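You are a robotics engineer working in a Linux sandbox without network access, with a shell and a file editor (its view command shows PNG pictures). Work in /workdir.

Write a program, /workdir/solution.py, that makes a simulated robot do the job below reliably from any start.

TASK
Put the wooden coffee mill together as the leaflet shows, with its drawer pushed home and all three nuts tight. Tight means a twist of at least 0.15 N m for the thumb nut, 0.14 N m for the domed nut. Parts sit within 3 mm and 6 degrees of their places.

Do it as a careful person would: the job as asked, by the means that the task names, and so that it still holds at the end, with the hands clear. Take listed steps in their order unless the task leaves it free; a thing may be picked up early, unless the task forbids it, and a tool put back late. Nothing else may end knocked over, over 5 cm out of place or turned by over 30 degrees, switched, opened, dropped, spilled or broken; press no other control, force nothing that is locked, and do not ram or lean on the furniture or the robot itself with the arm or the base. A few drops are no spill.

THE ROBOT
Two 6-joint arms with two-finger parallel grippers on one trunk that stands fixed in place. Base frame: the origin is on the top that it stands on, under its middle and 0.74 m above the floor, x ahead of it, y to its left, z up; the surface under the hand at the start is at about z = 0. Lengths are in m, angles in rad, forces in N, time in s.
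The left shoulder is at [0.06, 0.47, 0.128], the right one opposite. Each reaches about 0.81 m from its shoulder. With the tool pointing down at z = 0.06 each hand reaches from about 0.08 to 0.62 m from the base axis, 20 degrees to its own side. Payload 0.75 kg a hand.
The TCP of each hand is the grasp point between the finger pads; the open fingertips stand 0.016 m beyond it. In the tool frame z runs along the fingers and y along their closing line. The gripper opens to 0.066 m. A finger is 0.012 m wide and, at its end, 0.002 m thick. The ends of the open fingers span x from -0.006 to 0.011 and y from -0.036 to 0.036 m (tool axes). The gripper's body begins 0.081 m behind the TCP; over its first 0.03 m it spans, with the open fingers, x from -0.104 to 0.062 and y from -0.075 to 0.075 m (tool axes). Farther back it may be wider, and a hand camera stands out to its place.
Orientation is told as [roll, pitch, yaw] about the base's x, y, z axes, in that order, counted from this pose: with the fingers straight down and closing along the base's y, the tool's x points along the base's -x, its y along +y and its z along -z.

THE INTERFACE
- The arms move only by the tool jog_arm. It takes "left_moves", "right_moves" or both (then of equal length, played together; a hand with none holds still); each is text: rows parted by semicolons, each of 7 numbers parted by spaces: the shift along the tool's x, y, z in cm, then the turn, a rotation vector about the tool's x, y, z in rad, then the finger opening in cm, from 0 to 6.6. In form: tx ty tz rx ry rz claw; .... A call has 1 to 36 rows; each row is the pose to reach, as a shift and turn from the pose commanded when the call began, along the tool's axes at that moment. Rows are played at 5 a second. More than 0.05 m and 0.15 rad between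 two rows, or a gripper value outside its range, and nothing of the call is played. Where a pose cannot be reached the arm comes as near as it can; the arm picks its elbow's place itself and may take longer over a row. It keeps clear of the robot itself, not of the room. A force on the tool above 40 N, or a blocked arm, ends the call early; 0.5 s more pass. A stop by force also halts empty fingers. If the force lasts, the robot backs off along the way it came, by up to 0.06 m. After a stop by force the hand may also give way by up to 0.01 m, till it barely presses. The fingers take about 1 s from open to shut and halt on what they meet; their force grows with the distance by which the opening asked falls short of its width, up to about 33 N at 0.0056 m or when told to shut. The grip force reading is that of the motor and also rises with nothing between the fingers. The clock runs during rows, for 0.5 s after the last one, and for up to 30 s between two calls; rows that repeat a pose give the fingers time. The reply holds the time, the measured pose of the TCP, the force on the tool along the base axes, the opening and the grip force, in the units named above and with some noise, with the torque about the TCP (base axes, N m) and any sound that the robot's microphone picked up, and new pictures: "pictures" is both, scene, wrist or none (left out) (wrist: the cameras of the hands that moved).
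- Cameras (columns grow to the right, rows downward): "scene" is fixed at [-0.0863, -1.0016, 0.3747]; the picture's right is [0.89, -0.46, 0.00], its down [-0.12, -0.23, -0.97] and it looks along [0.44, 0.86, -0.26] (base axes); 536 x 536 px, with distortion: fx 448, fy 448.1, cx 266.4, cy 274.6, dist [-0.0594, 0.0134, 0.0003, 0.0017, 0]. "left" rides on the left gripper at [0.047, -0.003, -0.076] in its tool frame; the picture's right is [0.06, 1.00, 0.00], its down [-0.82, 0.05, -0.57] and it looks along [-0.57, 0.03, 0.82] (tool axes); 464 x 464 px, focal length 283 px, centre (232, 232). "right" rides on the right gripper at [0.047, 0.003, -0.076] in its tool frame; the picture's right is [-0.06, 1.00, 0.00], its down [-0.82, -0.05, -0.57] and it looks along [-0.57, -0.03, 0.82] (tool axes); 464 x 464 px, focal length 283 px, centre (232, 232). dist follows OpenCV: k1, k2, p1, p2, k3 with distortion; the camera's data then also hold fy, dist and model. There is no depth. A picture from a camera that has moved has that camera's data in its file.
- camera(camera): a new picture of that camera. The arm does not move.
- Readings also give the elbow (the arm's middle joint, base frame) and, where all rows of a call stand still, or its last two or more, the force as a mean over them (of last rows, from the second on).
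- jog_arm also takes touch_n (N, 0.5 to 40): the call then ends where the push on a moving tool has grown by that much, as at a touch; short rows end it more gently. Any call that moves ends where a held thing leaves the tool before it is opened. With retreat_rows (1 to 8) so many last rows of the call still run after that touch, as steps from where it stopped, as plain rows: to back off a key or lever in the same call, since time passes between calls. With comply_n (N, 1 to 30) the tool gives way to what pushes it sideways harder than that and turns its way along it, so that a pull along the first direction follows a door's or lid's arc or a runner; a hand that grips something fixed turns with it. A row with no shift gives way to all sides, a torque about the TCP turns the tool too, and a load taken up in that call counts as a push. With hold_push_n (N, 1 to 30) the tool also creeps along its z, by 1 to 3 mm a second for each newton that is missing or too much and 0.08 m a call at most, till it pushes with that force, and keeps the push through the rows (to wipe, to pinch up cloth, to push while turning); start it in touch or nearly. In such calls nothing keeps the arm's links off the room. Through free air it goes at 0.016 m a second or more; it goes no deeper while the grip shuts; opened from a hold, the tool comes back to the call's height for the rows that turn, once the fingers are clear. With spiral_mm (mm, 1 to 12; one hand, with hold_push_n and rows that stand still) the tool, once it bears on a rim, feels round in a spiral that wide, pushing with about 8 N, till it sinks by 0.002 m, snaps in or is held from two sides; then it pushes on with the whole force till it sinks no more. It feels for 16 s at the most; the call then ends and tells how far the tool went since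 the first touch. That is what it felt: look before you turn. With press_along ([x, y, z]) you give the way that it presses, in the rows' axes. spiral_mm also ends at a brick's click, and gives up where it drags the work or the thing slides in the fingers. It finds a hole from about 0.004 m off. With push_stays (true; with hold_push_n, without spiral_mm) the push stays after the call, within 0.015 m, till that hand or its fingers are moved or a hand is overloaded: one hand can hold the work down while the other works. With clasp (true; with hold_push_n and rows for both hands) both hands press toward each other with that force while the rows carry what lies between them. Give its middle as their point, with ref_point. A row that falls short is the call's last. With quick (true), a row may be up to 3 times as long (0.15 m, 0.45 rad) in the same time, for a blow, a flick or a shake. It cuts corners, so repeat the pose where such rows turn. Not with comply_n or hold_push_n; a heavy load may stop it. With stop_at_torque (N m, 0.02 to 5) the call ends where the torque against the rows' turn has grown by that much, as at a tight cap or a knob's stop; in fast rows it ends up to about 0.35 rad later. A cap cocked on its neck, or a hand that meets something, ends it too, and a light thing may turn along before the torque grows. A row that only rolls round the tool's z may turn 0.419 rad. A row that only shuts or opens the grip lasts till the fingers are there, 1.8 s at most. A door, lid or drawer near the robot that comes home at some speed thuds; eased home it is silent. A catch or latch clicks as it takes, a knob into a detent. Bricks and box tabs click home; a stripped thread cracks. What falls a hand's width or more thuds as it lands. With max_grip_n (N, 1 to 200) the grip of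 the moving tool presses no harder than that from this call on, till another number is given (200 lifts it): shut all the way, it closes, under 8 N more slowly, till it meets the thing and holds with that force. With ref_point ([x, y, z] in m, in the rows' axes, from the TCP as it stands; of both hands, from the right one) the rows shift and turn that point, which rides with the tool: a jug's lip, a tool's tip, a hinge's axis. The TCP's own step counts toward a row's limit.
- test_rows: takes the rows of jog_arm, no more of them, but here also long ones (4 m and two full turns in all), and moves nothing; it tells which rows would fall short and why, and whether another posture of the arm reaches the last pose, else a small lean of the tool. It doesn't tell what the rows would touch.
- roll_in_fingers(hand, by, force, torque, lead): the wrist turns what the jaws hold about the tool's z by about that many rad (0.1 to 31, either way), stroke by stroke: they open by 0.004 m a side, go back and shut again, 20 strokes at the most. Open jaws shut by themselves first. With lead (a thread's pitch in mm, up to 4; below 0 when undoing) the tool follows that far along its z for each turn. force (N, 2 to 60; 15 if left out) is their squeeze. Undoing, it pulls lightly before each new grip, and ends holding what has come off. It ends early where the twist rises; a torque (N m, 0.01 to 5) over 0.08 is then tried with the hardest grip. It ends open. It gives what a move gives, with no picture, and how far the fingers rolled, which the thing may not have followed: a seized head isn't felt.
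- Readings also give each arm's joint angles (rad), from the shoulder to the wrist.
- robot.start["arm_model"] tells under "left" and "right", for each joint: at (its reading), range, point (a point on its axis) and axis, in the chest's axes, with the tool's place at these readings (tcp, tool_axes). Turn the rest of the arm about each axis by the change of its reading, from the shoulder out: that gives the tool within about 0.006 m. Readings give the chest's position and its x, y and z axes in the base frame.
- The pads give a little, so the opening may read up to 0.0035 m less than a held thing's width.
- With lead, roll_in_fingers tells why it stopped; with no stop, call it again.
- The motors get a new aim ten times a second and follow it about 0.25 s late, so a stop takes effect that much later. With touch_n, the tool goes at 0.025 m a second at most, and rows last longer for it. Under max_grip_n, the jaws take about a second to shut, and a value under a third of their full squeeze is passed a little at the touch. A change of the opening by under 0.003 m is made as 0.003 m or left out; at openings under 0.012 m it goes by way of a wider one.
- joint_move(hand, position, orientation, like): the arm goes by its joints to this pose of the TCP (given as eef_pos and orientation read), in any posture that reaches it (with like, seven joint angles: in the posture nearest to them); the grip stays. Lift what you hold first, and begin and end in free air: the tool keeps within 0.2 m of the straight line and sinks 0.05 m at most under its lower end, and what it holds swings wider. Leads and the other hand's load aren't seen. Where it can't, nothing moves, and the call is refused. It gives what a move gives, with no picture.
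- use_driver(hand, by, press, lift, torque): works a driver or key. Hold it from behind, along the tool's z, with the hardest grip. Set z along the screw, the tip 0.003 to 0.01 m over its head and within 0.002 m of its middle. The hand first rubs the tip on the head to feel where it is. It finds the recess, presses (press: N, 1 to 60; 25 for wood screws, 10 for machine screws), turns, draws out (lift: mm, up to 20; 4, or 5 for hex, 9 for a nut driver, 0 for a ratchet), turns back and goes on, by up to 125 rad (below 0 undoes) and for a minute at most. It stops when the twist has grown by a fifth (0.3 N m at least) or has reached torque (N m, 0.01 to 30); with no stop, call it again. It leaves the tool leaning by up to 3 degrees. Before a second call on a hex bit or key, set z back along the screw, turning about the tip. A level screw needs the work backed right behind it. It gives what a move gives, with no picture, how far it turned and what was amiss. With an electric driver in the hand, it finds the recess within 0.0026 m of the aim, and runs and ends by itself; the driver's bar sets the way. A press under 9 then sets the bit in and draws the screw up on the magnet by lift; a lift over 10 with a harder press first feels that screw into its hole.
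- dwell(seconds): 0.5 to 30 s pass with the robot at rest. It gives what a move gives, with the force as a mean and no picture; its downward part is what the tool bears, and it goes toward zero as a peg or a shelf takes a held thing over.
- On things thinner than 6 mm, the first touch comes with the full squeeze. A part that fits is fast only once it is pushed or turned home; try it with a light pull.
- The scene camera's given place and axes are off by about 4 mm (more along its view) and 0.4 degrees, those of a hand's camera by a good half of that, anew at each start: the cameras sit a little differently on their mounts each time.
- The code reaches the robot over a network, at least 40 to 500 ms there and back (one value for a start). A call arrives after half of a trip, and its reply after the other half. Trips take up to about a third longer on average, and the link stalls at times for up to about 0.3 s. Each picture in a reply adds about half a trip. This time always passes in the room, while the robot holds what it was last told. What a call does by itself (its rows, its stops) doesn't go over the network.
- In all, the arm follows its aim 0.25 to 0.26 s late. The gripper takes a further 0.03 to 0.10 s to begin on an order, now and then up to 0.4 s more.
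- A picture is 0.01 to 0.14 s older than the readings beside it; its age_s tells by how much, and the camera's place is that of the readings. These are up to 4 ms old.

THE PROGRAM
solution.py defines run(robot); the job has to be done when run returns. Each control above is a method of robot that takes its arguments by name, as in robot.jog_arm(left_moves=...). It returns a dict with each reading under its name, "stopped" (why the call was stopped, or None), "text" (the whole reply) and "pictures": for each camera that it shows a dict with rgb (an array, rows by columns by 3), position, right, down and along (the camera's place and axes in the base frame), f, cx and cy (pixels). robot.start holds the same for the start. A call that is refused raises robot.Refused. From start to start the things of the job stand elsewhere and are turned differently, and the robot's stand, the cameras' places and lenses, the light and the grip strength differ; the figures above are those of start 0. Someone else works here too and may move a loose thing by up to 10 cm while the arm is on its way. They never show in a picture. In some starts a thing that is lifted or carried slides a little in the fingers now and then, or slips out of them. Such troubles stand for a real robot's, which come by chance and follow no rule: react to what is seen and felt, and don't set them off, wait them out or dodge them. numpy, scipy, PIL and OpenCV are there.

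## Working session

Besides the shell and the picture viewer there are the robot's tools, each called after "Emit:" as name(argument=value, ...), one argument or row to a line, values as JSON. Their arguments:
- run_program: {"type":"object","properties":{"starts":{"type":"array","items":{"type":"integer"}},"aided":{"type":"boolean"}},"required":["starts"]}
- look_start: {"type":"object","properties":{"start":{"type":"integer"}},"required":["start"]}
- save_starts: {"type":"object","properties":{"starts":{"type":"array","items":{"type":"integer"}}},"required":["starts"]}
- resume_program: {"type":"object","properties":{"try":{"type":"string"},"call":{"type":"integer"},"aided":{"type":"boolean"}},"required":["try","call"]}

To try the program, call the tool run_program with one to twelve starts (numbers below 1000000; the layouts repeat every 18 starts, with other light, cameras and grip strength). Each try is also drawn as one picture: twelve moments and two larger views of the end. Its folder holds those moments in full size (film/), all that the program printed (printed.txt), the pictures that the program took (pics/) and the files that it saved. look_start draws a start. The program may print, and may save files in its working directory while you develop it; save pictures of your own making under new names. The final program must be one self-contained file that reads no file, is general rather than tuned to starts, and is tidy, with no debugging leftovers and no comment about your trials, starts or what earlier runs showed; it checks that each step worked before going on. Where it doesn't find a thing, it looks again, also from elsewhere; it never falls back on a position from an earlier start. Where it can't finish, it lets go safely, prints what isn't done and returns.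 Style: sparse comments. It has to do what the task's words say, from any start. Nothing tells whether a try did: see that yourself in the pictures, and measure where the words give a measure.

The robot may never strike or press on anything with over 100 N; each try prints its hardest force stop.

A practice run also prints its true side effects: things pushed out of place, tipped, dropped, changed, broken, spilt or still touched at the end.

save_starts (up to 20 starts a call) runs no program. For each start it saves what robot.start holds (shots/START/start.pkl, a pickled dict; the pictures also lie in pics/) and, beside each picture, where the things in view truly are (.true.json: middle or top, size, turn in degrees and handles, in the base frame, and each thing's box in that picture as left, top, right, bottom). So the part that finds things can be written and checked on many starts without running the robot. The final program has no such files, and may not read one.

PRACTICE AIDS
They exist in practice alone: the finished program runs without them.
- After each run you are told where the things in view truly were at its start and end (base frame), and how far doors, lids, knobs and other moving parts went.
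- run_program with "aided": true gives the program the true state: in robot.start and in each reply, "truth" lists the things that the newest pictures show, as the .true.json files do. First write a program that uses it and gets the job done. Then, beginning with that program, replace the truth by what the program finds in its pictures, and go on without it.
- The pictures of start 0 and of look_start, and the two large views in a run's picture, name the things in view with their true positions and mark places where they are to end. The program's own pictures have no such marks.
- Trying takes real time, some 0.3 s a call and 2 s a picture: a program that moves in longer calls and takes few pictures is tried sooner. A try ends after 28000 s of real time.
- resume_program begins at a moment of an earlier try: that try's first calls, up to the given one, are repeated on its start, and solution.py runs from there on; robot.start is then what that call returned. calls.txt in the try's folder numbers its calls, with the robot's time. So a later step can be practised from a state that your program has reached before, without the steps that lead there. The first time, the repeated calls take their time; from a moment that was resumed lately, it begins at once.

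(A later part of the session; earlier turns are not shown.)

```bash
            if key not in known:
                known[key] = self.spare(arm, T, opening, lift, [part])
            return known[key]

        key = spin(wrap(yaw_of(inv(self.box.T) @ self.shaft.T), np.pi / 2) if part.keyed else 0)
        options = [(2 * cost + 0.15 * self.strain(arm, part.T @ G) + 0.5 * self.strain(arm, self.box.T @ seat @ key @ G), G, seat @ key)
                   for G, cost in part.grasps() for seat in part.seats()]
        choice = None
        for cost, G, seat in sorted(options, key=lambda o: o[0]):
            if choice and cost > choice[0]:
                break
            room = spare(self.box.T @ seat @ G, part.width + 0.008, part.entries[0] + 0.02)
            if room > 0:
                room = min(room, spare(part.T @ G, part.width + 0.016, 0.04))
                cost += 300 * max(0, 0.004 - room)
                if room > 0 and (not choice or cost < choice[0]):
                    choice = cost, G, seat
        if not choice:
            raise Trouble('there is no way to take the %s to its place' % part.name)
        note('plan', part.name, 'cost %.2f' % choice[0], 'yaw', np.degrees([heading(part.T @ choice[1]), heading(self.box.T @ choice[2] @ choice[1])]).round(), 'lean', np.degrees(tilt_of(choice[1] @ pose(DOWN))).round())
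        return choice[1:]

    def find(self, arm, part, near):
        """Look for a part round near, and then over its whole side of the table."""
        for place, radius in ((near, 0.13), (SIDES[arm.name], 0.22)):
            self.survey(arm, [part], place, radius, {part.rest, BOARD, 0.0})
            if part.T is not None:
                return
        raise Trouble('the %s is not to be seen' % part.name)

    def close_on(self, arm, goal, width):
        """Come down round something of that width and shut the fingers on it."""
        arm.opening = min(width + 0.016, OPEN)
        arm.settle(shift(z=0.016) @ goal, 0.0006)
        arm.go_on(shift(z=0.005) @ goal, 0.0015, learn=0.7)
        arm.go_on(goal)
        if arm.T[2, 3] > goal[2, 3] + 0.0015:
            arm.go_on(shift(z=-0.002) @ goal)
        arm.relax(-0.4)
        if arm.T[2, 3] > goal[2, 3] + 0.004:
            raise Trouble('the %s fingers met something' % arm.name)
        arm.grip(0)
        note('closed', (difference(arm.T, goal) * 1000).round(1)[:3], 'width', arm.width, arm.reply[arm.name + '_gripper_force'])
        if not max(width - 0.004, 0.0004) < arm.width < width + 0.002:
            raise Trouble('the %s fingers missed their hold' % arm.name)

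    def pick(self, arm, part, G):
        arm.opening = OPEN
        if not self.sight_part(self.look_from(arm, shift(z=0.04) @ part.T @ G), part):
            raise Trouble('the %s is not where it was' % part.name)
        self.close_on(arm, part.T @ G, part.width)
        arm.grasped = inv(arm.T) @ part.T
        arm.grasped[1, 3] = inv(G)[1, 3]
        arm.load = part, arm.grasped
        arm.move(shift(z=0.03) @ arm.T, 0.006)
        self.sight_load(arm, arm.look())

    def release(self, arm):
        part, grip = arm.load
        part.T, arm.load = arm.T @ grip, None
        arm.opening = part.width + 0.008
        arm.relax(0)
        arm.move(shift(z=0.025) @ arm.T, 0.005)

    def slide_box(self, goal):
        """Hold the box's top between its bore and its edge, and slide it to goal."""
        for _ in range(3):
            miss = difference(self.box.T, goal)
            note('box off', (miss * 1000).round(1)[[0, 1, 5]])
            if norm(miss[:2]) < 0.005 and abs(miss[5]) < 0.06:
                return
            options = [(max(self.strain(arm, B @ G) for B in (self.box.T, goal)) + (arm is self.right), arm, G)
                       for arm in self.arms.values() for G, _ in self.box.grasps()
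                       if min(self.spare(arm, B @ G, 0.058, 0.04, [self.box, self.drawer]) for B in (self.box.T, goal)) > 0.008]
            if not options:
                raise Trouble('neither hand can move the box')
            _, arm, G = min(options, key=lambda o: o[0])
            self.park(self.left if arm is self.right else self.right)
            arm.opening = OPEN
            B = self.sight_box(self.look_from(arm, shift(z=0.04) @ self.box.T @ G))
            self.close_on(arm, B @ G, 0.042)
            hold = inv(self.box.T) @ arm.T
            arm.move(goal @ hold, 0.004)
            arm.opening = 0.056
            arm.relax(0)
            self.move_box(arm.T @ inv(hold))
            arm.move(shift(z=0.04) @ arm.T, 0.008)
            self.sight_box(arm.look())

    def box_poses(self, ahead):
        """Poses near the one that the box was found in, the nearest first."""
        moves = [(x, y, turn) for x in ahead for y in (0, -0.02, -0.036, 0.02) for turn in np.radians([0, -10, -21, 10, 21])]
        moves.sort(key=lambda m: np.hypot(*m[:2]) / 0.02 + abs(m[2]) / 0.25 + 4 * (np.hypot(*m[:2]) > 0.041))
        return [moved(self.home, np.array([x, y, 0, 0, 0, turn])) for x, y, turn in moves
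                if abs(self.home[1, 3] + y - MIDDLE[1, 3]) <= max(abs(self.home[1, 3] - MIDDLE[1, 3]), 0.02)]

    def workable(self, B):
        """Whether the box at B is near its own place and its far post within the right hand's reach."""
        away = difference(B, self.home)
        post = apply(B, (-0.05, 0, 0))[:2] - self.right.chain.shoulder[:2]
        return norm(away[:2]) < 0.043 and abs(away[5]) < 0.42 and norm(post) < 0.54

    def drawer_grasp(self, B, margin):
        """A grasp that takes the drawer into a box at B, or None."""
        arm, skip = self.left, [self.drawer, self.box]
        if self.room(apply(B @ MOUTH, self.drawer.points), skip) < margin:
            return None
        for G, _ in sorted(self.drawer.grasps(), key=lambda g: g[1]):
            if (self.spare(arm, B @ MOUTH @ G, 0.02, 0.05, skip) > margin + 0.006
                    and self.spare(arm, self.drawer.T @ G, 0.02, 0.04, skip) > 0.002):
                return G
        return None

    def fit_drawer(self):
        arm, drawer = self.left, self.drawer
        if self.drawer_grasp(self.box.T, 0.008) is None:
            poses = (B for B in self.box_poses((0, 0.015, 0.028, 0.04, 0.055, 0.07, 0.085)) if self.drawer_grasp(B, 0.014) is not None)
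            self.slide_box(next(poses, self.box.T))
        G = self.drawer_grasp(self.box.T, 0.005)
        if G is None:
            raise Trouble('there is no room in front of the box for the drawer')
        note('drawer grasp', G[:3, 3], np.degrees(tilt_of(G @ pose(DOWN))))
        self.park(self.right)
        arm.opening = OPEN
        B = self.sight_box(self.look_from(arm, shift(z=0.02) @ self.box.T @ MOUTH @ G))
        self.pick(arm, drawer, G)
        tell('drawer', 'mill box')
        self.travel(arm, shift(z=0.04) @ B @ MOUTH @ inv(arm.load[1]))
        self.sight_load(arm, arm.look())

        def at(y, z):
            return B @ shift(0, y - 0.063, 0.010 + z) @ inv(arm.load[1])

        arm.move(at(-0.072, 0.006), 0.008)
        miss = arm.settle(at(-0.059, 0), 0.0005, 0.0012, back=B[:3, :3] @ (0, -0.005, 0.005))
        note('mouth', (B[:3, :3].T @ miss[:3] * 1000).round(1), (miss[3:] * 1000).round(1))
        arm.look()
        tell('drawer', 'mill box')
        arm.go_on(at(-0.043, 0))
        note('in', (B[:3, :3].T @ difference(arm.T, at(-0.043, 0))[:3] * 1000).round(1))
        arm.look()
        tell('drawer', 'mill box')
        arm.go_on(at(-0.023 + arm.load[1][0, 3] * 0 - G[1, 3], 0), 0.003)
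        self.release(arm)
        arm.grip(OPEN)
        B = self.sight_box(arm.look())
        tell('drawer', 'mill box')
        self.push_drawer()

    def sight_drawer(self, view):
        """How far the drawer stands out of the box."""
        B = self.sight_box(view)
        found = best(fit([view], Drawer.mark, B @ shift(y=-out) @ Drawer.seat, freedom(B, (0.7, 3, 0.7), (0.5, 0.3, 0.7)), [(Box.shape, B)], (6, 4, 2.5))
                     for out in np.arange(0, 0.08, 0.005))
        out = -(inv(B @ Drawer.seat) @ found.T)[1, 3]
        note('drawer out %.1f' % (out * 1000), '%.2f' % found.score, found.count, show=(view, [(Drawer.shape, found.T), (Box.shape, B)]))
        if found.score < FOUND:
            raise Trouble('the drawer is not in the box')
        self.drawer.T, self.drawer.mounted = self.box.T @ shift(y=-out) @ Drawer.seat, True
        return out

    def push_drawer(self):
        """Push the drawer home by its knob."""
        arm, finger = self.left, pinch(0, -68, 15, np.pi / 2, 0.22)
        for _ in range(4):
            arm.opening = OPEN
            out = self.sight_drawer(self.look_from(arm, shift(z=0.035) @ self.drawer.T @ shift(y=-0.012) @ finger))
            tell('drawer', 'mill box')
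            if out < 0.0012:
                return
            arm.opening = 0.004
            arm.move(self.drawer.T @ shift(y=-0.012) @ finger, 0.006)
            arm.move(self.box.T @ Drawer.seat @ shift(y=0.005) @ finger, 0.002)
            arm.move(self.box.T @ Drawer.seat @ shift(0, -0.012, 0.01) @ finger, 0.006)
            self.drawer.T = self.box.T @ Drawer.seat
        raise Trouble('the drawer does not go home')

    def overlook(self, arm, T):
        """T drawn back until the camera has the near edge of the box's top in view."""
        camera = T @ arm.mount
        ray = camera[:3, :3] @ (0, -0.8, 1)
        near = camera[:3, 3] + ray * (0.095 - camera[2, 3]) / ray[2]
        ahead = spin(heading(T))[:3, 0]
        return shift(*-ahead * max(0, (near - self.box.T[:3, 3]) @ ahead + 0.095)) @ T

    def sink(self, arm, goal, height, lowest):
        """Lower the tool from height over goal until it is held up; tells how high it then is."""
        while True:
            before = arm.T[2, 3]
            height -= 0.005
            arm.go_on(shift(z=height) @ goal)
            reached = arm.T[2, 3] - goal[2, 3]
            if reached < lowest or reached - height > 0.008 and before - arm.T[2, 3] < 0.001 or reached - height > 0.014:
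                note('sunk to %.1f' % (reached * 1000), (difference(arm.T, goal) * 1000).round(1)[[0, 1, 3, 4, 5]])
                return reached

    def place(self, arm, part, seat):
        """Lower the part in the hand on to its seat, or on to its thread."""
        def goal(height=0.0):
            return shift(z=height) @ B @ seat @ inv(arm.load[1])

        B, top, height = self.box.T, part.entries[0] + 0.02, part.entries[-1] + 0.004
        for attempt in range(6):
            view = self.look_from(arm, self.overlook(arm, goal(top)))
            self.sight_load(arm, view)
            B = self.sight_box(view)
            over = self.route(arm, goal(top), 0.02)
            arm.follow(over + arm.line(goal(height + 0.01), 0.008, over[-1])[1:], learn=0)
            view = arm.look()
            self.sight_load(arm, view)
            B = self.sight_box(view, B) @ spin(2.2 * attempt) @ shift(0.0008 * (attempt > 1)) @ spin(-2.2 * attempt)
            arm.settle(goal(height))
            reached = self.sink(arm, goal(), height, part.thread - 0.003)
            for turn in (0.3, -0.6, 0.9, -1.2, 1.45) if part.keyed else ():
                if 0.005 < reached < part.entries[0] - 0.005:
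                    arm.roll(turn, 0.06)
                    seat = seat @ spin(-turn)
                    reached = arm.T[2, 3] - goal()[2, 3]
                    note('wiggle', turn, 'reached %.1f' % (reached * 1000))
                    if reached < part.entries[0] - 0.014:
                        arm.goal = arm.line(goal(reached))[-1]
                        reached = self.sink(arm, goal(), reached, -0.003)
                        break
            if reached < part.thread + 0.0035:
                return
            arm.relax(0)
            arm.move(shift(z=top - reached) @ arm.T, 0.006)
        raise Trouble('the %s does not go on' % part.name)

    def seated(self, view, part, raised=0.0):
        """Whether the view shows the part at its seat."""
        B = self.sight_box(view)
        T = shift(z=raised) @ B @ part.seat @ spin(yaw_of(inv(B) @ part.T))
        droop = 6 if part is self.crank else 1
        found = fit([view], part.shape, T, freedom(T, (0.7, 0.7, 2.5), (1, droop, 4 if part.period else 0)), self.around(T, [part]), (8, 6, 4, 2.5))
        off = difference(found.T, T)
        note('seated', part.name, '%.2f' % found.score, found.count, (off * 1000).round(1), show=(view, [(part.shape, found.T)] + self.around(T, [part])))
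        if found.score < 0.35 or norm(off[:3]) > 0.003:
            return False
        part.T = self.box.T @ part.seat @ spin(yaw_of(inv(B) @ found.T))
        return True

    def centre_on(self, arm, nut, depth=0.0, wind=-WIND):
        """Put the open fingers round a nut on its thread, depth from the middle of the last joint."""
        arm.opening = nut.width + 0.018
        arm.roll(wind - arm.q[5])
        centre = apply(self.sight_box(arm.look()) @ nut.seat, (0, 0, 0.019))
        arm.settle(tool_pose(centre, heading(arm.T)) @ shift(-depth), 0.0006, 0.001)
        arm.relax(0)

    def shut_on(self, arm, nut):
        arm.grip(0)
        if abs(arm.width - nut.width + 0.0015) > 0.0015:
            note('bad hold', arm.width)
            return False
        return True

    def run_down(self, arm, nut, left):
        """Turn a nut, stroke by stroke, until it is felt to seat; left is the least turn that this takes."""
        self.centre_on(arm, nut)
        for _ in range(4 + int(max(left, 0) / (2 * WIND))):
            if not self.shut_on(arm, nut):
                self.centre_on(arm, nut)
                continue
            start = arm.q[5]
            quick = np.clip(left - 1, 0, WIND - start)
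            free = (quick < 0.1 or arm.roll(quick, 0.25, stop_at_torque=0.1))
            free = free and (WIND - arm.q[5] < 0.1 or arm.roll(WIND - arm.q[5], 0.08, stop_at_torque=0.1))
            left -= arm.q[5] - start
            arm.grip(nut.width + 0.009)
            if not free:
                break
            arm.roll(-WIND - arm.q[5])
        note('run down, left %.1f' % left)
        return left

    def tighten(self, arm, nut, torque):
        """Twist a seated nut, held in the middle of the pads; tells whether the wrist felt that torque."""
        self.centre_on(arm, nut, 0.003)
        felt = self.shut_on(arm, nut) and not arm.roll(0.4, 0.06, stop_at_torque=torque) and 'torque' in str(arm.reply['stopped'])
        twist = arm.twist
        note('tighten', torque, felt, arm.width, twist, 'q6 %.2f' % (arm.q[5] + WIND))
        arm.grip(nut.width + 0.009)
        return felt, twist

    def screw_on(self, arm, nut):
        arm.relax(0.5)
        start = arm.q[5]
        arm.roll(WIND - start, 0.25, stop_at_torque=0.1)
        left = 2 * np.pi * nut.thread / 0.001 - (arm.q[5] - start)
        nut.T, nut.mounted, arm.load = self.box.T @ nut.seat, True, None
        arm.grip(nut.width + 0.018)
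        arm.relax(0)
        for _ in range(3):
            left = self.run_down(arm, nut, left)
            tell(NAMES[nut.name], 'crank', 'mill box')
            for torque in (0.22, 0.2, 0.18):
                felt, twist = self.tighten(arm, nut, torque)
                if felt or twist < 0.1:
                    break
            if felt:
                arm.move(shift(z=0.025) @ arm.T, 0.005)
                return
        raise Trouble('the %s does not come tight' % nut.name)

    def bar_crank(self):
        """Hold the shut left fingers level in the way of the crank's knob."""
        arm, centre = self.left, self.box.T[:3, 3]
        arm.opening = 0
        for lean in (1.3, 1.2, 1.4):
            for turn in (0, -0.25, 0.25, -0.5):
                yaw = arm.bearing(centre) + turn
                goal = shift(*centre) @ spin(yaw) @ tool_pose((-0.084, 0, 0.178), 0, lean)
                if self.clear(arm, arm.reach(goal)):
                    self.travel(arm, goal @ shift(z=-0.06))
                    arm.move(goal, 0.01)
                    note('bar', lean, turn, (difference(arm.T, goal) * 1000).round(1))
                    return
        raise Trouble('the left hand cannot get to the crank')

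    def turn_crank(self, nut):
        """Turn the crank, by its nut, to where the leaflet shows it."""
        arm, crank = self.right, self.crank
        for _ in range(4):
            arm.opening = OPEN
            centre = self.box.T[:3, 3] + (0, 0, 0.16)
            view = self.look_at(arm, centre, arm.bearing(centre), 0.75, 0.22)
            if view is None:
                break
            seat = self.sight_box(view) @ crank.seat
            found = best(fit([view], crank.shape, T, freedom(T, (0.7, 0.7, 0.7), (0.5, 2, 4)), self.around(T, [crank]), (8, 4, 2.5))
                         for _, T in search([view], crank.shape, seat, 0.002, crank.turns(0.07)))
            angle = yaw_of(inv(seat) @ found.T)
            note('crank at %.0f' % np.degrees(angle), '%.2f' % found.score, found.count, show=(view, [(crank.shape, found.T)]))
            tell('crank')
            crank.T = self.box.T @ crank.seat @ spin(angle)
            if found.score < FOUND:
                break
            if abs(angle) < 0.05:
                return
            angle = (angle + 0.7) % (2 * np.pi) - 0.7
            above = tool_pose(apply(self.box.T @ nut.seat, (0, 0, 0.045)), arm.bearing(centre))
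            arm.opening = nut.width + 0.018
            self.travel(arm, above)
            self.centre_on(arm, nut, wind=-angle / 2)
            if self.shut_on(arm, nut):
                arm.roll(angle, 0.12, stop_at_torque=0.12)
                crank.T = self.box.T @ crank.seat
            arm.grip(nut.width + 0.018)
            arm.move(shift(z=0.025) @ arm.T, 0.005)
        raise Trouble('the crank is not where the leaflet shows it')

    def mount(self, arm, part):
        G, seat = self.plan(arm, part)
        self.pick(arm, part, G)
        if isinstance(part, DomedNut):
            self.bar_crank()
        self.place(arm, part, seat)
        if part.thread:
            self.screw_on(arm, part)
        else:
            self.release(arm)
        part.mounted = True
        arm.grip(OPEN)
        if not self.seated(arm.look(), part):
            note('NOT SEATED')
        tell(NAMES[part.name], 'mill box')
        if isinstance(part, DomedNut):
            self.left.move(self.left.T @ shift(z=-0.06), 0.01)
            self.park(self.left)
            self.turn_crank(part)

    def prepare(self):
        self.park(self.left)
        for arm in (self.right, self.left):
            self.calibrate(arm)
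            self.survey(arm, [p for p in self.steps if p.hand == arm.name], SIDES[arm.name], 0.18)
            del self.unseen[arm.name]
            self.park(arm)
        self.home = self.box.T
E
cat > dev/m5.py <<'E'
def main(job,robot):
    if job.box.T is None: job.prepare(); snapshot(job,'cal')
    for k,part in enumerate(job.steps):
        if part.mounted: continue
        arm=job.arms[part.hand]; job.park(job.left if arm is job.right else job.right)
        if k==0:
            job.fit_drawer()
            if not job.workable(job.box.T): job.slide_box(next(B for B in job.box_poses((0,0.015,-0.015,0.028)) if job.workable(B)))
        else: job.mount(arm,part)
        snapshot(job,'done%d'%k)
E
sed -i 's/for f in geo vis parts kin arm job dbg/for f in geo vis parts kin arm cell job dbg/' b; sed -i "s/'arm','job')/'arm','cell','job')/" dev/tools2.py
python3 - <<'E'
p='/workdir/dev/dbg.py'; s=open(p).read()
a=s.index("def tell("); b=s.index("_look=Arm.look")
s=s[:a]+'''def tell(*names):
    T=truth(SPY[0].last); b=T.get('mill box'); out=[]
    for n,t in T.items():
        if any(x in n for x in names):
            if n=='mill box' or not b: out.append('%s %s %d/%d'%(n,t['centre'][:2],t['yaw'],t['tilt']))
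            else: out.append('%s %s %d/%d'%(n,(apply(inv(tpose(b)),t['centre'])*1000).round().astype(int),t['yaw']-b['yaw'],t['tilt']))
    if out: print('   TRUTH','; '.join(out))
'''+s[b:]
s=s.replace("print('  [%d] %s NOTE'%(s.n,k), extra or a['stopped'])","print('  [%d] %s NOTE'%(s.n,k), '|'.join(extra or [a['stopped']]).replace('; the commanded pose is now the measured one',''))")
open(p,'w').write(s)
E
./b m5; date
```

```text
ok 1667 lines
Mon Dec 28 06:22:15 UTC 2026
```

Emit:
run_program(
  starts=[22],
  aided=true,
)

```text
start 22: the program ran to its end; ended at 188 s after 72 calls; force stops 0; side effects: none; picture: runs/026_start22/film.png
truly, at the start (base frame, m): mill box middle [0.227, -0.039, 0.077], turned -83.0 degrees; grounds drawer middle [0.275, 0.27, 0.031], turned -85.0 degrees; burr ring middle [0.389, 0.296, 0.027], turned -85.0 degrees; burr shaft middle [0.383, 0.195, 0.075], turned -85.0 degrees; brass hopper middle [0.259, 0.133, 0.027], turned -85.0 degrees; shaft bridge middle [0.415, -0.33, 0.026], turned -90.0 degrees; notched collar middle [0.295, -0.42, 0.015], turned -90.0 degrees; mill crank middle [0.337, -0.324, 0.04], turned -90.0 degrees; domed nut middle [0.235, -0.37, 0.02], turned -90.0 degrees; thumb nut middle [0.245, -0.25, 0.016], turned -90.0 degrees; thumb nut middle [0.245, -0.31, 0.016], turned -90.0 degrees; mill fittings board middle [0.325, -0.33, 0.011], turned -90.0 degrees; box mill leaflet middle [0.581, -0.419, 0.133], turned -92.0 degrees; mill parts board middle [0.322, 0.209, 0.012], turned -85.0 degrees
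truly, at the end (base frame, m): mill box middle [0.263, -0.04, 0.077], turned -93.0 degrees; grounds drawer middle [0.275, 0.27, 0.031], turned -85.0 degrees; burr ring middle [0.389, 0.296, 0.027], turned -85.0 degrees; burr shaft middle [0.383, 0.195, 0.075], turned -85.0 degrees; brass hopper middle [0.259, 0.133, 0.027], turned -85.0 degrees; shaft bridge middle [0.415, -0.33, 0.026], turned -90.0 degrees; notched collar middle [0.295, -0.42, 0.015], turned -90.0 degrees; mill crank middle [0.337, -0.324, 0.04], turned -90.0 degrees; mill parts board middle [0.322, 0.209, 0.012], turned -85.0 degrees; mill fittings board middle [0.325, -0.33, 0.011], turned -90.0 degrees
```

```bash
cd /workdir; cut -c1-170 runs/026_start22/out.txt | head -90
```

```text
[24] fingers right 0.96 [ 0.3 -0.2  0.1  0.4 -0.2  2.7]
[26] fingers right 0.94 [ 0.1 -0.1  0.6  0.9 -0.3  4.1]
[26] cal right 10 views, misfit 1.7
[34] survey bridge 0.77 0.54 0.53 0.53 0.43
[34] survey thumb nut 0.78 0.75 0.57 0.54 0.47
[34] survey thumb nut 0.78 0.75 0.57 0.54 0.47
[34] survey collar 0.79 0.66 0.66 0.43 0.39
[34] survey crank 0.70 0.55 0.51 0.49 0.40
[34] survey domed nut 0.71 0.64 0.58 0.48 0.45
[48] fingers left 0.87 [-0.   0.2  2.6 -1.4 -0.1 -0.5]
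[50] fingers left 0.88 [ 0.1  0.1  2.4 -1.7 -1.6 -2. ]
[50] cal left 5 views, misfit 1.7
[58] survey drawer 0.52 0.43 0.35 0.32 0.32
[58] survey burr ring 0.61 0.27 0.27 0.27 0.23
[58] survey burr shaft 0.65 0.57 0.54 0.21 0.21
[58] survey hopper 0.62 0.26 0.23 0.23 0.22
== STATE cal call 59 t 143.2
[59] box off [-40.    0.  174.5]
[61] box 0.84 453 [ 0.1 -0.4  0.1 -0.4] <0 v27>
[68] closed [-0.3 -0.4  0.9] width 0.0422 32.2
[72] box 0.85 476 [-1.5 -0.5 -0.1  5.2] <1 v28>
[72] box off [-3.7 -0.8  0.4]
Traceback (most recent call last):
  File "solution.py", line 1655, in run
    try: main(job,SPY[0])
         ~~~~^^^^^^^^^^^^
  File "solution.py", line 1664, in main
    job.fit_drawer()
    ~~~~~~~~~~~~~~^^
  File "solution.py", line 1328, in fit_drawer
    raise Trouble('there is no room in front of the box for the drawer')
<run_path>.Trouble: there is no room in front of the box for the drawer
```

```bash
cd /workdir; ls; ls dev; wc -l dev/*.py; cat b; cat s
```

```text
b
dev
pics
runs
s
shots
solution.py
start0
v
arm.py
arm0.py
arm_v1.py
arm_v2.py
base0.py
boxfit.pkl
cell.py
check.py
dbg.py
e1.py
e2.py
e3.py
e4.py
f1.py
g0.py
g1.py
g2.py
g3.py
g4.py
g5.py
g6.py
geo.py
h1.py
h2.py
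h3.py
h4.py
h5.py
h6.py
job.py
job_v1.py
kin.py
lay.py
m1.py
m2.py
m3.py
m4.py
m5.py
mont.py
p1.py
p2.py
parts.py
parts0.py
t1.py
t10.py
t11.py
t2.py
t3.py
t4.py
t5.py
t6.py
t7.py
t8.py
t9.py
tools.py
tools2.py
u1.py
u2.py
u3.py
vis.py
   246 dev/arm.py
    46 dev/arm0.py
   193 dev/arm_v1.py
   186 dev/arm_v2.py
    35 dev/base0.py
   295 dev/cell.py
     8 dev/check.py
    70 dev/dbg.py
    66 dev/e1.py
    40 dev/e2.py
    71 dev/e3.py
    29 dev/e4.py
    13 dev/f1.py
    19 dev/g0.py
     6 dev/g1.py
    12 dev/g2.py
     8 dev/g3.py
    17 dev/g4.py
    19 dev/g5.py
    18 dev/g6.py
    73 dev/geo.py
     3 dev/h1.py
    16 dev/h2.py
     5 dev/h3.py
    14 dev/h4.py
    44 dev/h5.py
    14 dev/h6.py
   407 dev/job.py
   358 dev/job_v1.py
    58 dev/kin.py
    16 dev/lay.py
    24 dev/m1.py
    16 dev/m2.py
    12 dev/m3.py
     5 dev/m4.py
    10 dev/m5.py
    18 dev/mont.py
    13 dev/p1.py
    22 dev/p2.py
   223 dev/parts.py
    15 dev/parts0.py
    15 dev/t1.py
    26 dev/t10.py
    16 dev/t11.py
    17 dev/t2.py
    22 dev/t3.py
     7 dev/t4.py
    35 dev/t5.py
    11 dev/t6.py
    44 dev/t7.py
    21 dev/t8.py
    21 dev/t9.py
    97 dev/tools.py
     9 dev/tools2.py
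    12 dev/u1.py
     4 dev/u2.py
    20 dev/u3.py
   285 dev/vis.py
  3425 total
#!/bin/bash
# b MAIN [RUN STATE]
cd /workdir; for f in geo vis parts kin arm cell job dbg $1; do cat dev/$f.py; done > solution.py
if [ -n "$2" ]; then python3 - "$2" "$3" <<'P'
import pickle,glob,sys,base64,zlib
f=sorted(glob.glob(f'/workdir/runs/{sys.argv[1]}*/log.pkl'))[-1]; s=pickle.load(open(f,'rb'))['states'][sys.argv[2]]
open('/workdir/solution.py','a').write('RESUME=%r\n'%base64.b64encode(zlib.compress(s)).decode()); print(f,'call',pickle.loads(s)['call'])
P
fi
python3 dev/check.py
#!/usr/bin/env python3
# s RUN [scale] items: N = shown overlay (cropped), fN = shown overlay (full), vN = plain view
exec(open('/workdir/dev/tools2.py').read())
d=load(sys.argv[1]); ims=[]; scale=1; cols=4; gain=1
labels=[]
for a in sys.argv[2:]:
    if a[0]=='x': scale=int(a[1:]); continue
    if a[0]=='c': cols=int(a[1:]); continue
    if a[0]=='g': gain=float(a[1:]); continue
    labels.append(a)
    if a[0]=='v':
        a=a[1:].split(':'); im=np.clip(d['views'][int(a[0])]['rgb'][::-1,::-1]*float(gain),0,255).astype(np.uint8)
        if len(a)>1: x0,y0,x1,y1=map(int,a[1].split(',')); im=im[y0:y1,x0:x1]
        ims.append(cv2.resize(im,None,fx=scale,fy=scale,interpolation=cv2.INTER_CUBIC)); continue
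    i,items,T,tag=d['shown'][int(a.lstrip('f'))]; v=mk(d,i); v.T=T
    ims.append(draw(v,[(globals()[n].shape,X) for n,X in items],scale,None if a[0]=='f' else 'auto',gain=gain,pad=15))
sheet(ims,cols=cols,labels=labels)
```

```bash
cd /workdir/dev; cat geo.py vis.py
```

```text
import cv2
import numpy as np
from scipy.spatial.transform import Rotation as Rot

DOWN = np.diag([-1.0, 1.0, -1.0])


def rotation(v):
    return cv2.Rodrigues(np.asarray(v, float))[0]


def rotvec(R):
    return Rot.from_matrix(R).as_rotvec()


def pose(R=None, p=(0, 0, 0)):
    T = np.eye(4)
    if R is not None:
        T[:3, :3] = R
    T[:3, 3] = p
    return T


def shift(x=0.0, y=0.0, z=0.0):
    return pose(None, (x, y, z))


def spin(yaw, p=(0, 0, 0)):
    return pose(rotation((0, 0, yaw)), p)


def inv(T):
    return pose(T[:3, :3].T, -T[:3, :3].T @ T[:3, 3])


def apply(T, p):
    return np.asarray(p, float) @ T[:3, :3].T + T[:3, 3]


def difference(A, B):
    """Shift and turn, in the outer frame's axes, that take B to A."""
    return np.r_[A[:3, 3] - B[:3, 3], rotvec(A[:3, :3] @ B[:3, :3].T)]


def moved(T, d):
    return pose(rotation(d[3:]) @ T[:3, :3], T[:3, 3] + d[:3])


def yaw_of(T):
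    return np.arctan2(T[1, 0] - T[0, 1], T[0, 0] + T[1, 1])


def tilt_of(T):
    return np.arccos(np.clip(T[2, 2], -1, 1))


def wrap(a, period=2 * np.pi):
    return (a + period / 2) % period - period / 2


def norm(v):
    return float(np.linalg.norm(v))


def tool_pose(p, yaw=0.0, lean=0.0):
    """Fingers down, camera side facing along yaw, fingertips leaning forward by lean."""
    return pose(rotation((0, 0, yaw)) @ rotation((0, -lean, 0)) @ DOWN, p)


def read_pose(reply, hand):
    return pose(Rot.from_euler('xyz', reply[hand + '_orientation']).as_matrix() @ DOWN, reply[hand + '_eef_pos'])


class Shape:
    """A triangle mesh with the edges that can show in a picture."""

    def __init__(self, points, faces, wires=()):
        self.points, self.faces, self.wires = np.array(points, float), np.array(faces, int).reshape(-1, 3), list(wires)
        a, b, c = self.points[self.faces].transpose(1, 0, 2)
        normals = np.cross(b - a, c - a)
        self.normals = normals / np.maximum(np.linalg.norm(normals, axis=1, keepdims=True), 1e-15)
        sides = {}
        for k, face in enumerate(self.faces.tolist()):
            for i in range(3):
                sides.setdefault(tuple(sorted((face[i], face[i - 1]))), []).append(k)
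        pairs = [(e, f) for e, f in sides.items() if len(f) == 2]
        self.ends = np.array([e for e, _ in pairs] + self.wires, int).reshape(-1, 2)
        self.beside = np.array([f for _, f in pairs], int).reshape(-1, 2)
        self.crease = np.einsum('ij,ij->i', *self.normals[self.beside].transpose(1, 0, 2)) < 0.85

    def __add__(self, other):
        n = len(self.points)
        return Shape(np.vstack([self.points, other.points]), np.vstack([self.faces, other.faces + n]),
                     self.wires + [(i + n, j + n) for i, j in other.wires])

    def at(self, T):
        return Shape(apply(T, self.points), self.faces, self.wires)

    def outline(self, eye):
        front = np.einsum('ij,ij->i', self.normals, eye - self.points[self.faces[:, 0]]) > 0
        a, b = front[self.beside].T
        return self.ends[np.r_[(a != b) | (self.crease & a), np.ones(len(self.wires), bool)]], front


def loft(rings, closed=False):
    """Skin over rings of points that run counter-clockwise, from the lowest ring up."""
    m, n = len(rings), len(rings[0])
    faces = []
    for k in range(m if closed else m - 1):
        lo, hi = k * n, (k + 1) % m * n
        for i in range(n):
            j = (i + 1) % n
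            faces += [(lo + i, lo + j, hi + j), (lo + i, hi + j, hi + i)]
    points = np.vstack(rings)
    if not closed:
        points = np.vstack([points, rings[0].mean(0), rings[-1].mean(0)])
        for i in range(n):
            j = (i + 1) % n
            faces += [(m * n, j, i), (m * n + 1, (m - 1) * n + i, (m - 1) * n + j)]
    return Shape(points, faces)


def circle(r, z, x=0.0, y=0.0, n=36):
    a = np.arange(n) * 2 * np.pi / n
    return np.c_[x + r * np.cos(a), y + r * np.sin(a), np.full(n, z)] / 1000


def oblong(x0, x1, y0, y1, z):
    return np.array([(x0, y0, z), (x1, y0, z), (x1, y1, z), (x0, y1, z)]) / 1000


def lathe(profile, x=0.0, y=0.0, closed=False, n=36):
    return loft([circle(r, z, x, y, n) for r, z in profile], closed)


def block(x0, x1, y0, y1, z0, z1):
    return loft([oblong(x0, x1, y0, y1, z) for z in (z0, z1)])


def slab(x0, x1, y0, y1, z0, z1, edge, corner=None):
    """A block with rounded edges and corners."""
    corner = edge + 0.1 if corner is None else corner
    a = (np.arange(16) % 4 / 3 + np.arange(16) // 4) * np.pi / 2
    centres = np.repeat([(x1 - corner, y1 - corner), (x0 + corner, y1 - corner),
                         (x0 + corner, y0 + corner), (x1 - corner, y0 + corner)], 4, 0)
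    b = np.radians([0, 30, 60, 90])
    levels = [(edge * (1 - np.sin(t)), z0 + edge * (1 - np.cos(t))) for t in b]
    levels += [(edge * (1 - np.cos(t)), z1 - edge * (1 - np.sin(t))) for t in b]
    return loft([np.c_[centres + (corner - inset) * np.c_[np.cos(a), np.sin(a)], np.full(16, z)] / 1000
                 for inset, z in levels])


def wire(points, closed=True):
    n = len(points)
    return Shape(points, [], [(i, (i + 1) % n) for i in range(n if closed else n - 1)])


def hidden(points, scene):
    """Which points (camera frame) lie behind a face of the (shape, pose in the camera frame) pairs."""
    out = np.zeros(len(points), bool)
    rays = points.astype(np.float32)
    reach = 1 - 0.0007 / np.linalg.norm(points, axis=1)
    for shape, T in scene:
        a, b, c = apply(T, shape.points)[shape.faces].transpose(1, 0, 2)
        volume = np.einsum('ij,ij->i', a, np.cross(b, c))
        front = volume < 0
        a, b, c, volume = a[front], b[front], c[front], volume[front]
        u, v, w = (rays @ np.cross(p, q).T.astype(np.float32) for p, q in ((a, b), (b, c), (c, a)))
        i, j = np.nonzero((u <= 0) & (v <= 0) & (w <= 0))
        near = volume[j] > (u[i, j] + v[i, j] + w[i, j]) * reach[i]
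        out[i[near]] = True
    return out


class View:
    """A hand camera's picture, with the camera's pose and the area that the fingers cover."""

    def __init__(self, picture, T):
        self.rgb = np.asarray(picture['rgb'])
        self.image = cv2.GaussianBlur(self.rgb.astype(np.float32), (0, 0), 0.6)
        self.f, self.centre = picture['f'], np.array([picture['cx'], picture['cy']]) - 0.5
        self.T = T
        self.covered = np.zeros(self.rgb.shape[:2], np.uint8)
        self.maps = None

    def pixels(self, points):
        return self.f * points[..., :2] / np.maximum(points[..., 2:], 1e-3) + self.centre

    def project(self, points):
        return self.pixels(apply(inv(self.T), points))

    def on_plane(self, uv, z):
        uv = np.asarray(uv, float)
        rays = np.concatenate([(uv - self.centre) / self.f, np.ones(uv.shape[:-1] + (1,))], -1) @ self.T[:3, :3].T
        return self.T[:3, 3] + rays * ((z - self.T[2, 3]) / np.minimum(rays[..., 2:], -1e-3))

    def cover(self, areas, T):
        for points in areas:
            uv = np.clip(self.pixels(apply(T, points)), -3000, 3000)
            cv2.fillConvexPoly(self.covered, cv2.convexHull(np.round(uv).astype(np.int32)), 1)
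        self.covered = cv2.dilate(self.covered, np.ones((7, 7), np.uint8))

    def edge_maps(self):
        """Edge strength in eight directions, spread by a few pixels."""
        if self.maps is None:
            gx, gy = (cv2.Sobel(self.image, cv2.CV_32F, *d) / 8 for d in ((1, 0), (0, 1)))
            floor = 8 + 0.25 * self.image.mean(2)
            maps = []
            for a in np.arange(8) * np.pi / 8:
                across, along = (np.linalg.norm(gx * np.cos(b) + gy * np.sin(b), axis=2) for b in (a, a + np.pi / 2))
                g = np.maximum(across - along, 0) ** 2
                g = (g / (g + floor)).astype(np.float32)
                g = cv2.GaussianBlur(cv2.dilate(g, np.ones((3, 3))), (0, 0), 1.2) - 0.5 * cv2.GaussianBlur(g, (0, 0), 6)
                g[self.covered > 0] = 0.15
                maps.append(np.pad(g[1:-1, 1:-1], 1, constant_values=0.15))
            self.maps = np.array(maps)
        return self.maps

    def free(self, uv):
        h, w = self.covered.shape
        u, v = np.round(uv).astype(int).T
        inside = (u > 2) & (v > 2) & (u < w - 3) & (v < h - 3)
        return inside & (self.covered[np.clip(v, 0, h - 1), np.clip(u, 0, w - 1)] == 0)

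    def samples(self, shape, T, others=(), spacing=3.0, everywhere=False):
        """Visible edge points of a shape: their two mesh points and the share between them."""
        M = inv(self.T) @ T
        ends, _ = shape.outline(inv(M)[:3, 3])
        P = apply(M, shape.points)[ends]
        ahead = P[..., 2].min(1) > 0.02
        ends, P = ends[ahead], P[ahead]
        length = np.minimum(np.linalg.norm(np.diff(self.pixels(P), axis=1)[:, 0], axis=1), 1500)
        total = np.r_[0, np.cumsum(length)]
        s = np.arange(spacing / 2, total[-1], spacing)
        k = np.searchsorted(total, s, 'right') - 1
        t = (s - total[k]) / length[k]
        points = P[k, 0] + (P[k, 1] - P[k, 0]) * t[:, None]
        keep = np.nonzero(self.free(self.pixels(points)) | everywhere)[0]
        scene = [(shape, M)] + [(o, inv(self.T) @ To) for o, To in others]
        keep = keep[~hidden(points[keep], scene)]
        return ends[k[keep]], t[keep]

    def trace(self, points, ends, t):
        """World points, pixels and edge normals of samples."""
        a, b = points[ends].transpose(1, 0, 2)
        P = a + (b - a) * t[:, None]
        d = self.project(b) - self.project(a)
        d /= np.maximum(np.linalg.norm(d, axis=1, keepdims=True), 1e-9)
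        return P, self.project(P), np.c_[-d[:, 1], d[:, 0]]

    def edges(self, uv, normals, reach):
        """Offsets and strengths of the colour edges along each normal."""
        s = np.arange(-reach - 1.5, reach + 1.6, 0.5)
        line = uv[:, None] + normals[:, None] * s[None, :, None]
        along = np.c_[normals[:, 1], -normals[:, 0]][:, None]
        colour = sum(cv2.remap(self.image, (line + k * along).astype(np.float32), None, cv2.INTER_CUBIC,
                               borderMode=cv2.BORDER_REPLICATE) for k in (-1.3, 0, 1.3)) / 3
        step = colour[:, 2:] - colour[:, :-2]
        grey = step.mean(2, keepdims=True)
        g = np.sqrt(grey[..., 0] ** 2 + 3 * ((step - grey) ** 2).sum(2))
        left, mid, right = g[:, :-2], g[:, 1:-1], g[:, 2:]
        peak = (mid >= left) & (mid > right) & self.free(line[:, 2:-2].reshape(-1, 2)).reshape(mid.shape)
        offset = s[2:-2] + 0.25 * (left - right) / np.minimum(left + right - 2 * mid, -1e-6)
        floor = 8 + 0.25 * colour[:, 2:-2].mean(2)
        return offset, np.where(peak, mid ** 2 / (mid ** 2 + floor), 0)

    def jacobian(self, P, normals, pivot):
        """Pixel motion along the normals for a shift and a turn about pivot, in world axes."""
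        C = apply(inv(self.T), P)
        g = np.c_[normals, -(normals * C[:, :2]).sum(1) / C[:, 2]] * (self.f / C[:, 2:]) @ self.T[:3, :3].T
        return np.c_[g, np.cross(P - pivot, g)]


def pick_edges(offset, strength, predicted, sigma):
    r = offset - predicted[:, None]
    w = strength * np.exp(-0.5 * (r / sigma) ** 2)
    k = w.argmax(1)
    rows = np.arange(len(k))
    return offset[rows, k], w[rows, k]


class Fit:
    def __init__(self, T, score, count, covariance):
        self.T, self.score, self.count, self.covariance = T, score, count, covariance


def fit(views, shape, T, spread, others=(), reaches=(8, 4, 2.5), prior=None):
    """Lay a shape's edges on those of the pictures.

    spread: 6 x k matrix, the one-sigma shifts and turns (world axes, about T's origin) that the pose may take.
    """
    prior = T if prior is None else prior
    x = np.linalg.lstsq(spread, difference(T, prior), rcond=None)[0]
    H, score, count = np.eye(len(x)), 0.0, 0
    for reach in reaches:
        T = moved(prior, spread @ x)
        parts = []
        for view in views:
            P, uv, normals = view.trace(apply(T, shape.points), *view.samples(shape, T, others))
            if len(P):
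                parts.append((*view.edges(uv, normals, reach), view.jacobian(P, normals, T[:3, 3]) @ spread))
        if not parts:
            return Fit(T, 0.0, 0, spread @ spread.T)
        offset, strength, J = (np.vstack(p) for p in zip(*parts))
        dx = np.zeros(len(x))
        for sigma in np.geomspace(reach * 0.6, max(0.6, reach * 0.2), 7):
            target, w = pick_edges(offset, strength, J @ dx, sigma)
            w = w / (4 * sigma ** 2)
            H = (J.T * w) @ J + np.eye(len(x))
            dx = np.linalg.solve(H, (J.T * w) @ target - x)
        x = x + dx
        score, count = pick_edges(offset, strength, J @ dx, 0.8)[1].mean(), len(J)
    return Fit(moved(prior, spread @ x), score, count, spread @ np.linalg.inv(H) @ spread.T)


def freedom(T, shifts, turns):
    """Spread along the axes of T: shifts in mm, turns in degrees."""
    R = T[:3, :3]
    S = np.block([[R * np.array(shifts) / 1000, np.zeros((3, 3))], [np.zeros((3, 3)), R * np.radians(turns)]])
    return S[:, np.abs(S).max(0) > 0]


def search(views, shape, T, radius, turns=(0.0,), keep=4, detail=120):
    """The best places for a shape within radius of T and turned about the vertical, as (score, pose) pairs."""
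    step = 2.5 * min(norm(T[:3, 3] - view.T[:3, 3]) / view.f for view in views)
    line = np.arange(-int(radius / step), int(radius / step) + 1) * step
    grid = np.stack([*np.meshgrid(line, line), np.zeros((len(line),) * 2)], -1).reshape(-1, 3)
    found = []
    for turn in turns:
        Tt = moved(T, np.array([0, 0, 0, 0, 0, turn]))
        scores = np.zeros((len(line),) * 2, np.float32)
        for view in views:
            P, _, normals = view.trace(apply(Tt, shape.points), *view.samples(shape, Tt, everywhere=True))
            if len(P) < 10:
                continue
            maps = view.edge_maps()
            some = np.linspace(0, len(P) - 1, min(len(P), detail)).astype(int)
            bins = np.round(np.arctan2(*normals[some].T[::-1]) * 8 / np.pi).astype(int) % 8
            points, offsets = apply(inv(view.T), P[some]).astype(np.float32), (grid @ view.T[:3, :3]).astype(np.float32)
            scale = np.float32(view.f) / np.maximum(points[:, 2] + offsets[:, 2:], np.float32(1e-3))
            u, v = (np.clip((points[:, k] + offsets[:, k:k + 1]) * scale + float(view.centre[k] + 0.5), 0, len(maps[0]) - 1).astype(int)
                    for k in (0, 1))
            seen = maps[bins, v, u].mean(1).reshape(len(line), -1)
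            scores += seen if len(views) == 1 else 0.5 * (seen + cv2.dilate(seen, np.ones((3, 3))))
        peaks = np.nonzero((scores == cv2.dilate(scores, np.ones((7, 7)))).ravel())[0]
        for k in peaks[np.argsort(-scores.ravel()[peaks])[:keep]]:
            found.append((scores.ravel()[k] / len(views), shift(*grid[k]) @ Tt))
    return sorted(found, key=lambda f: -f[0])[:keep]


def spread_of(covariance):
    values, vectors = np.linalg.eigh(covariance)
    return vectors * np.sqrt(np.maximum(values, 1e-14))


def about(spread, T, pivot):
    """A spread whose turns go about pivot, told about the origin of T."""
    return np.vstack([spread[:3] + np.cross(spread[3:].T, T[:3, 3] - pivot).T, spread[3:]])
```

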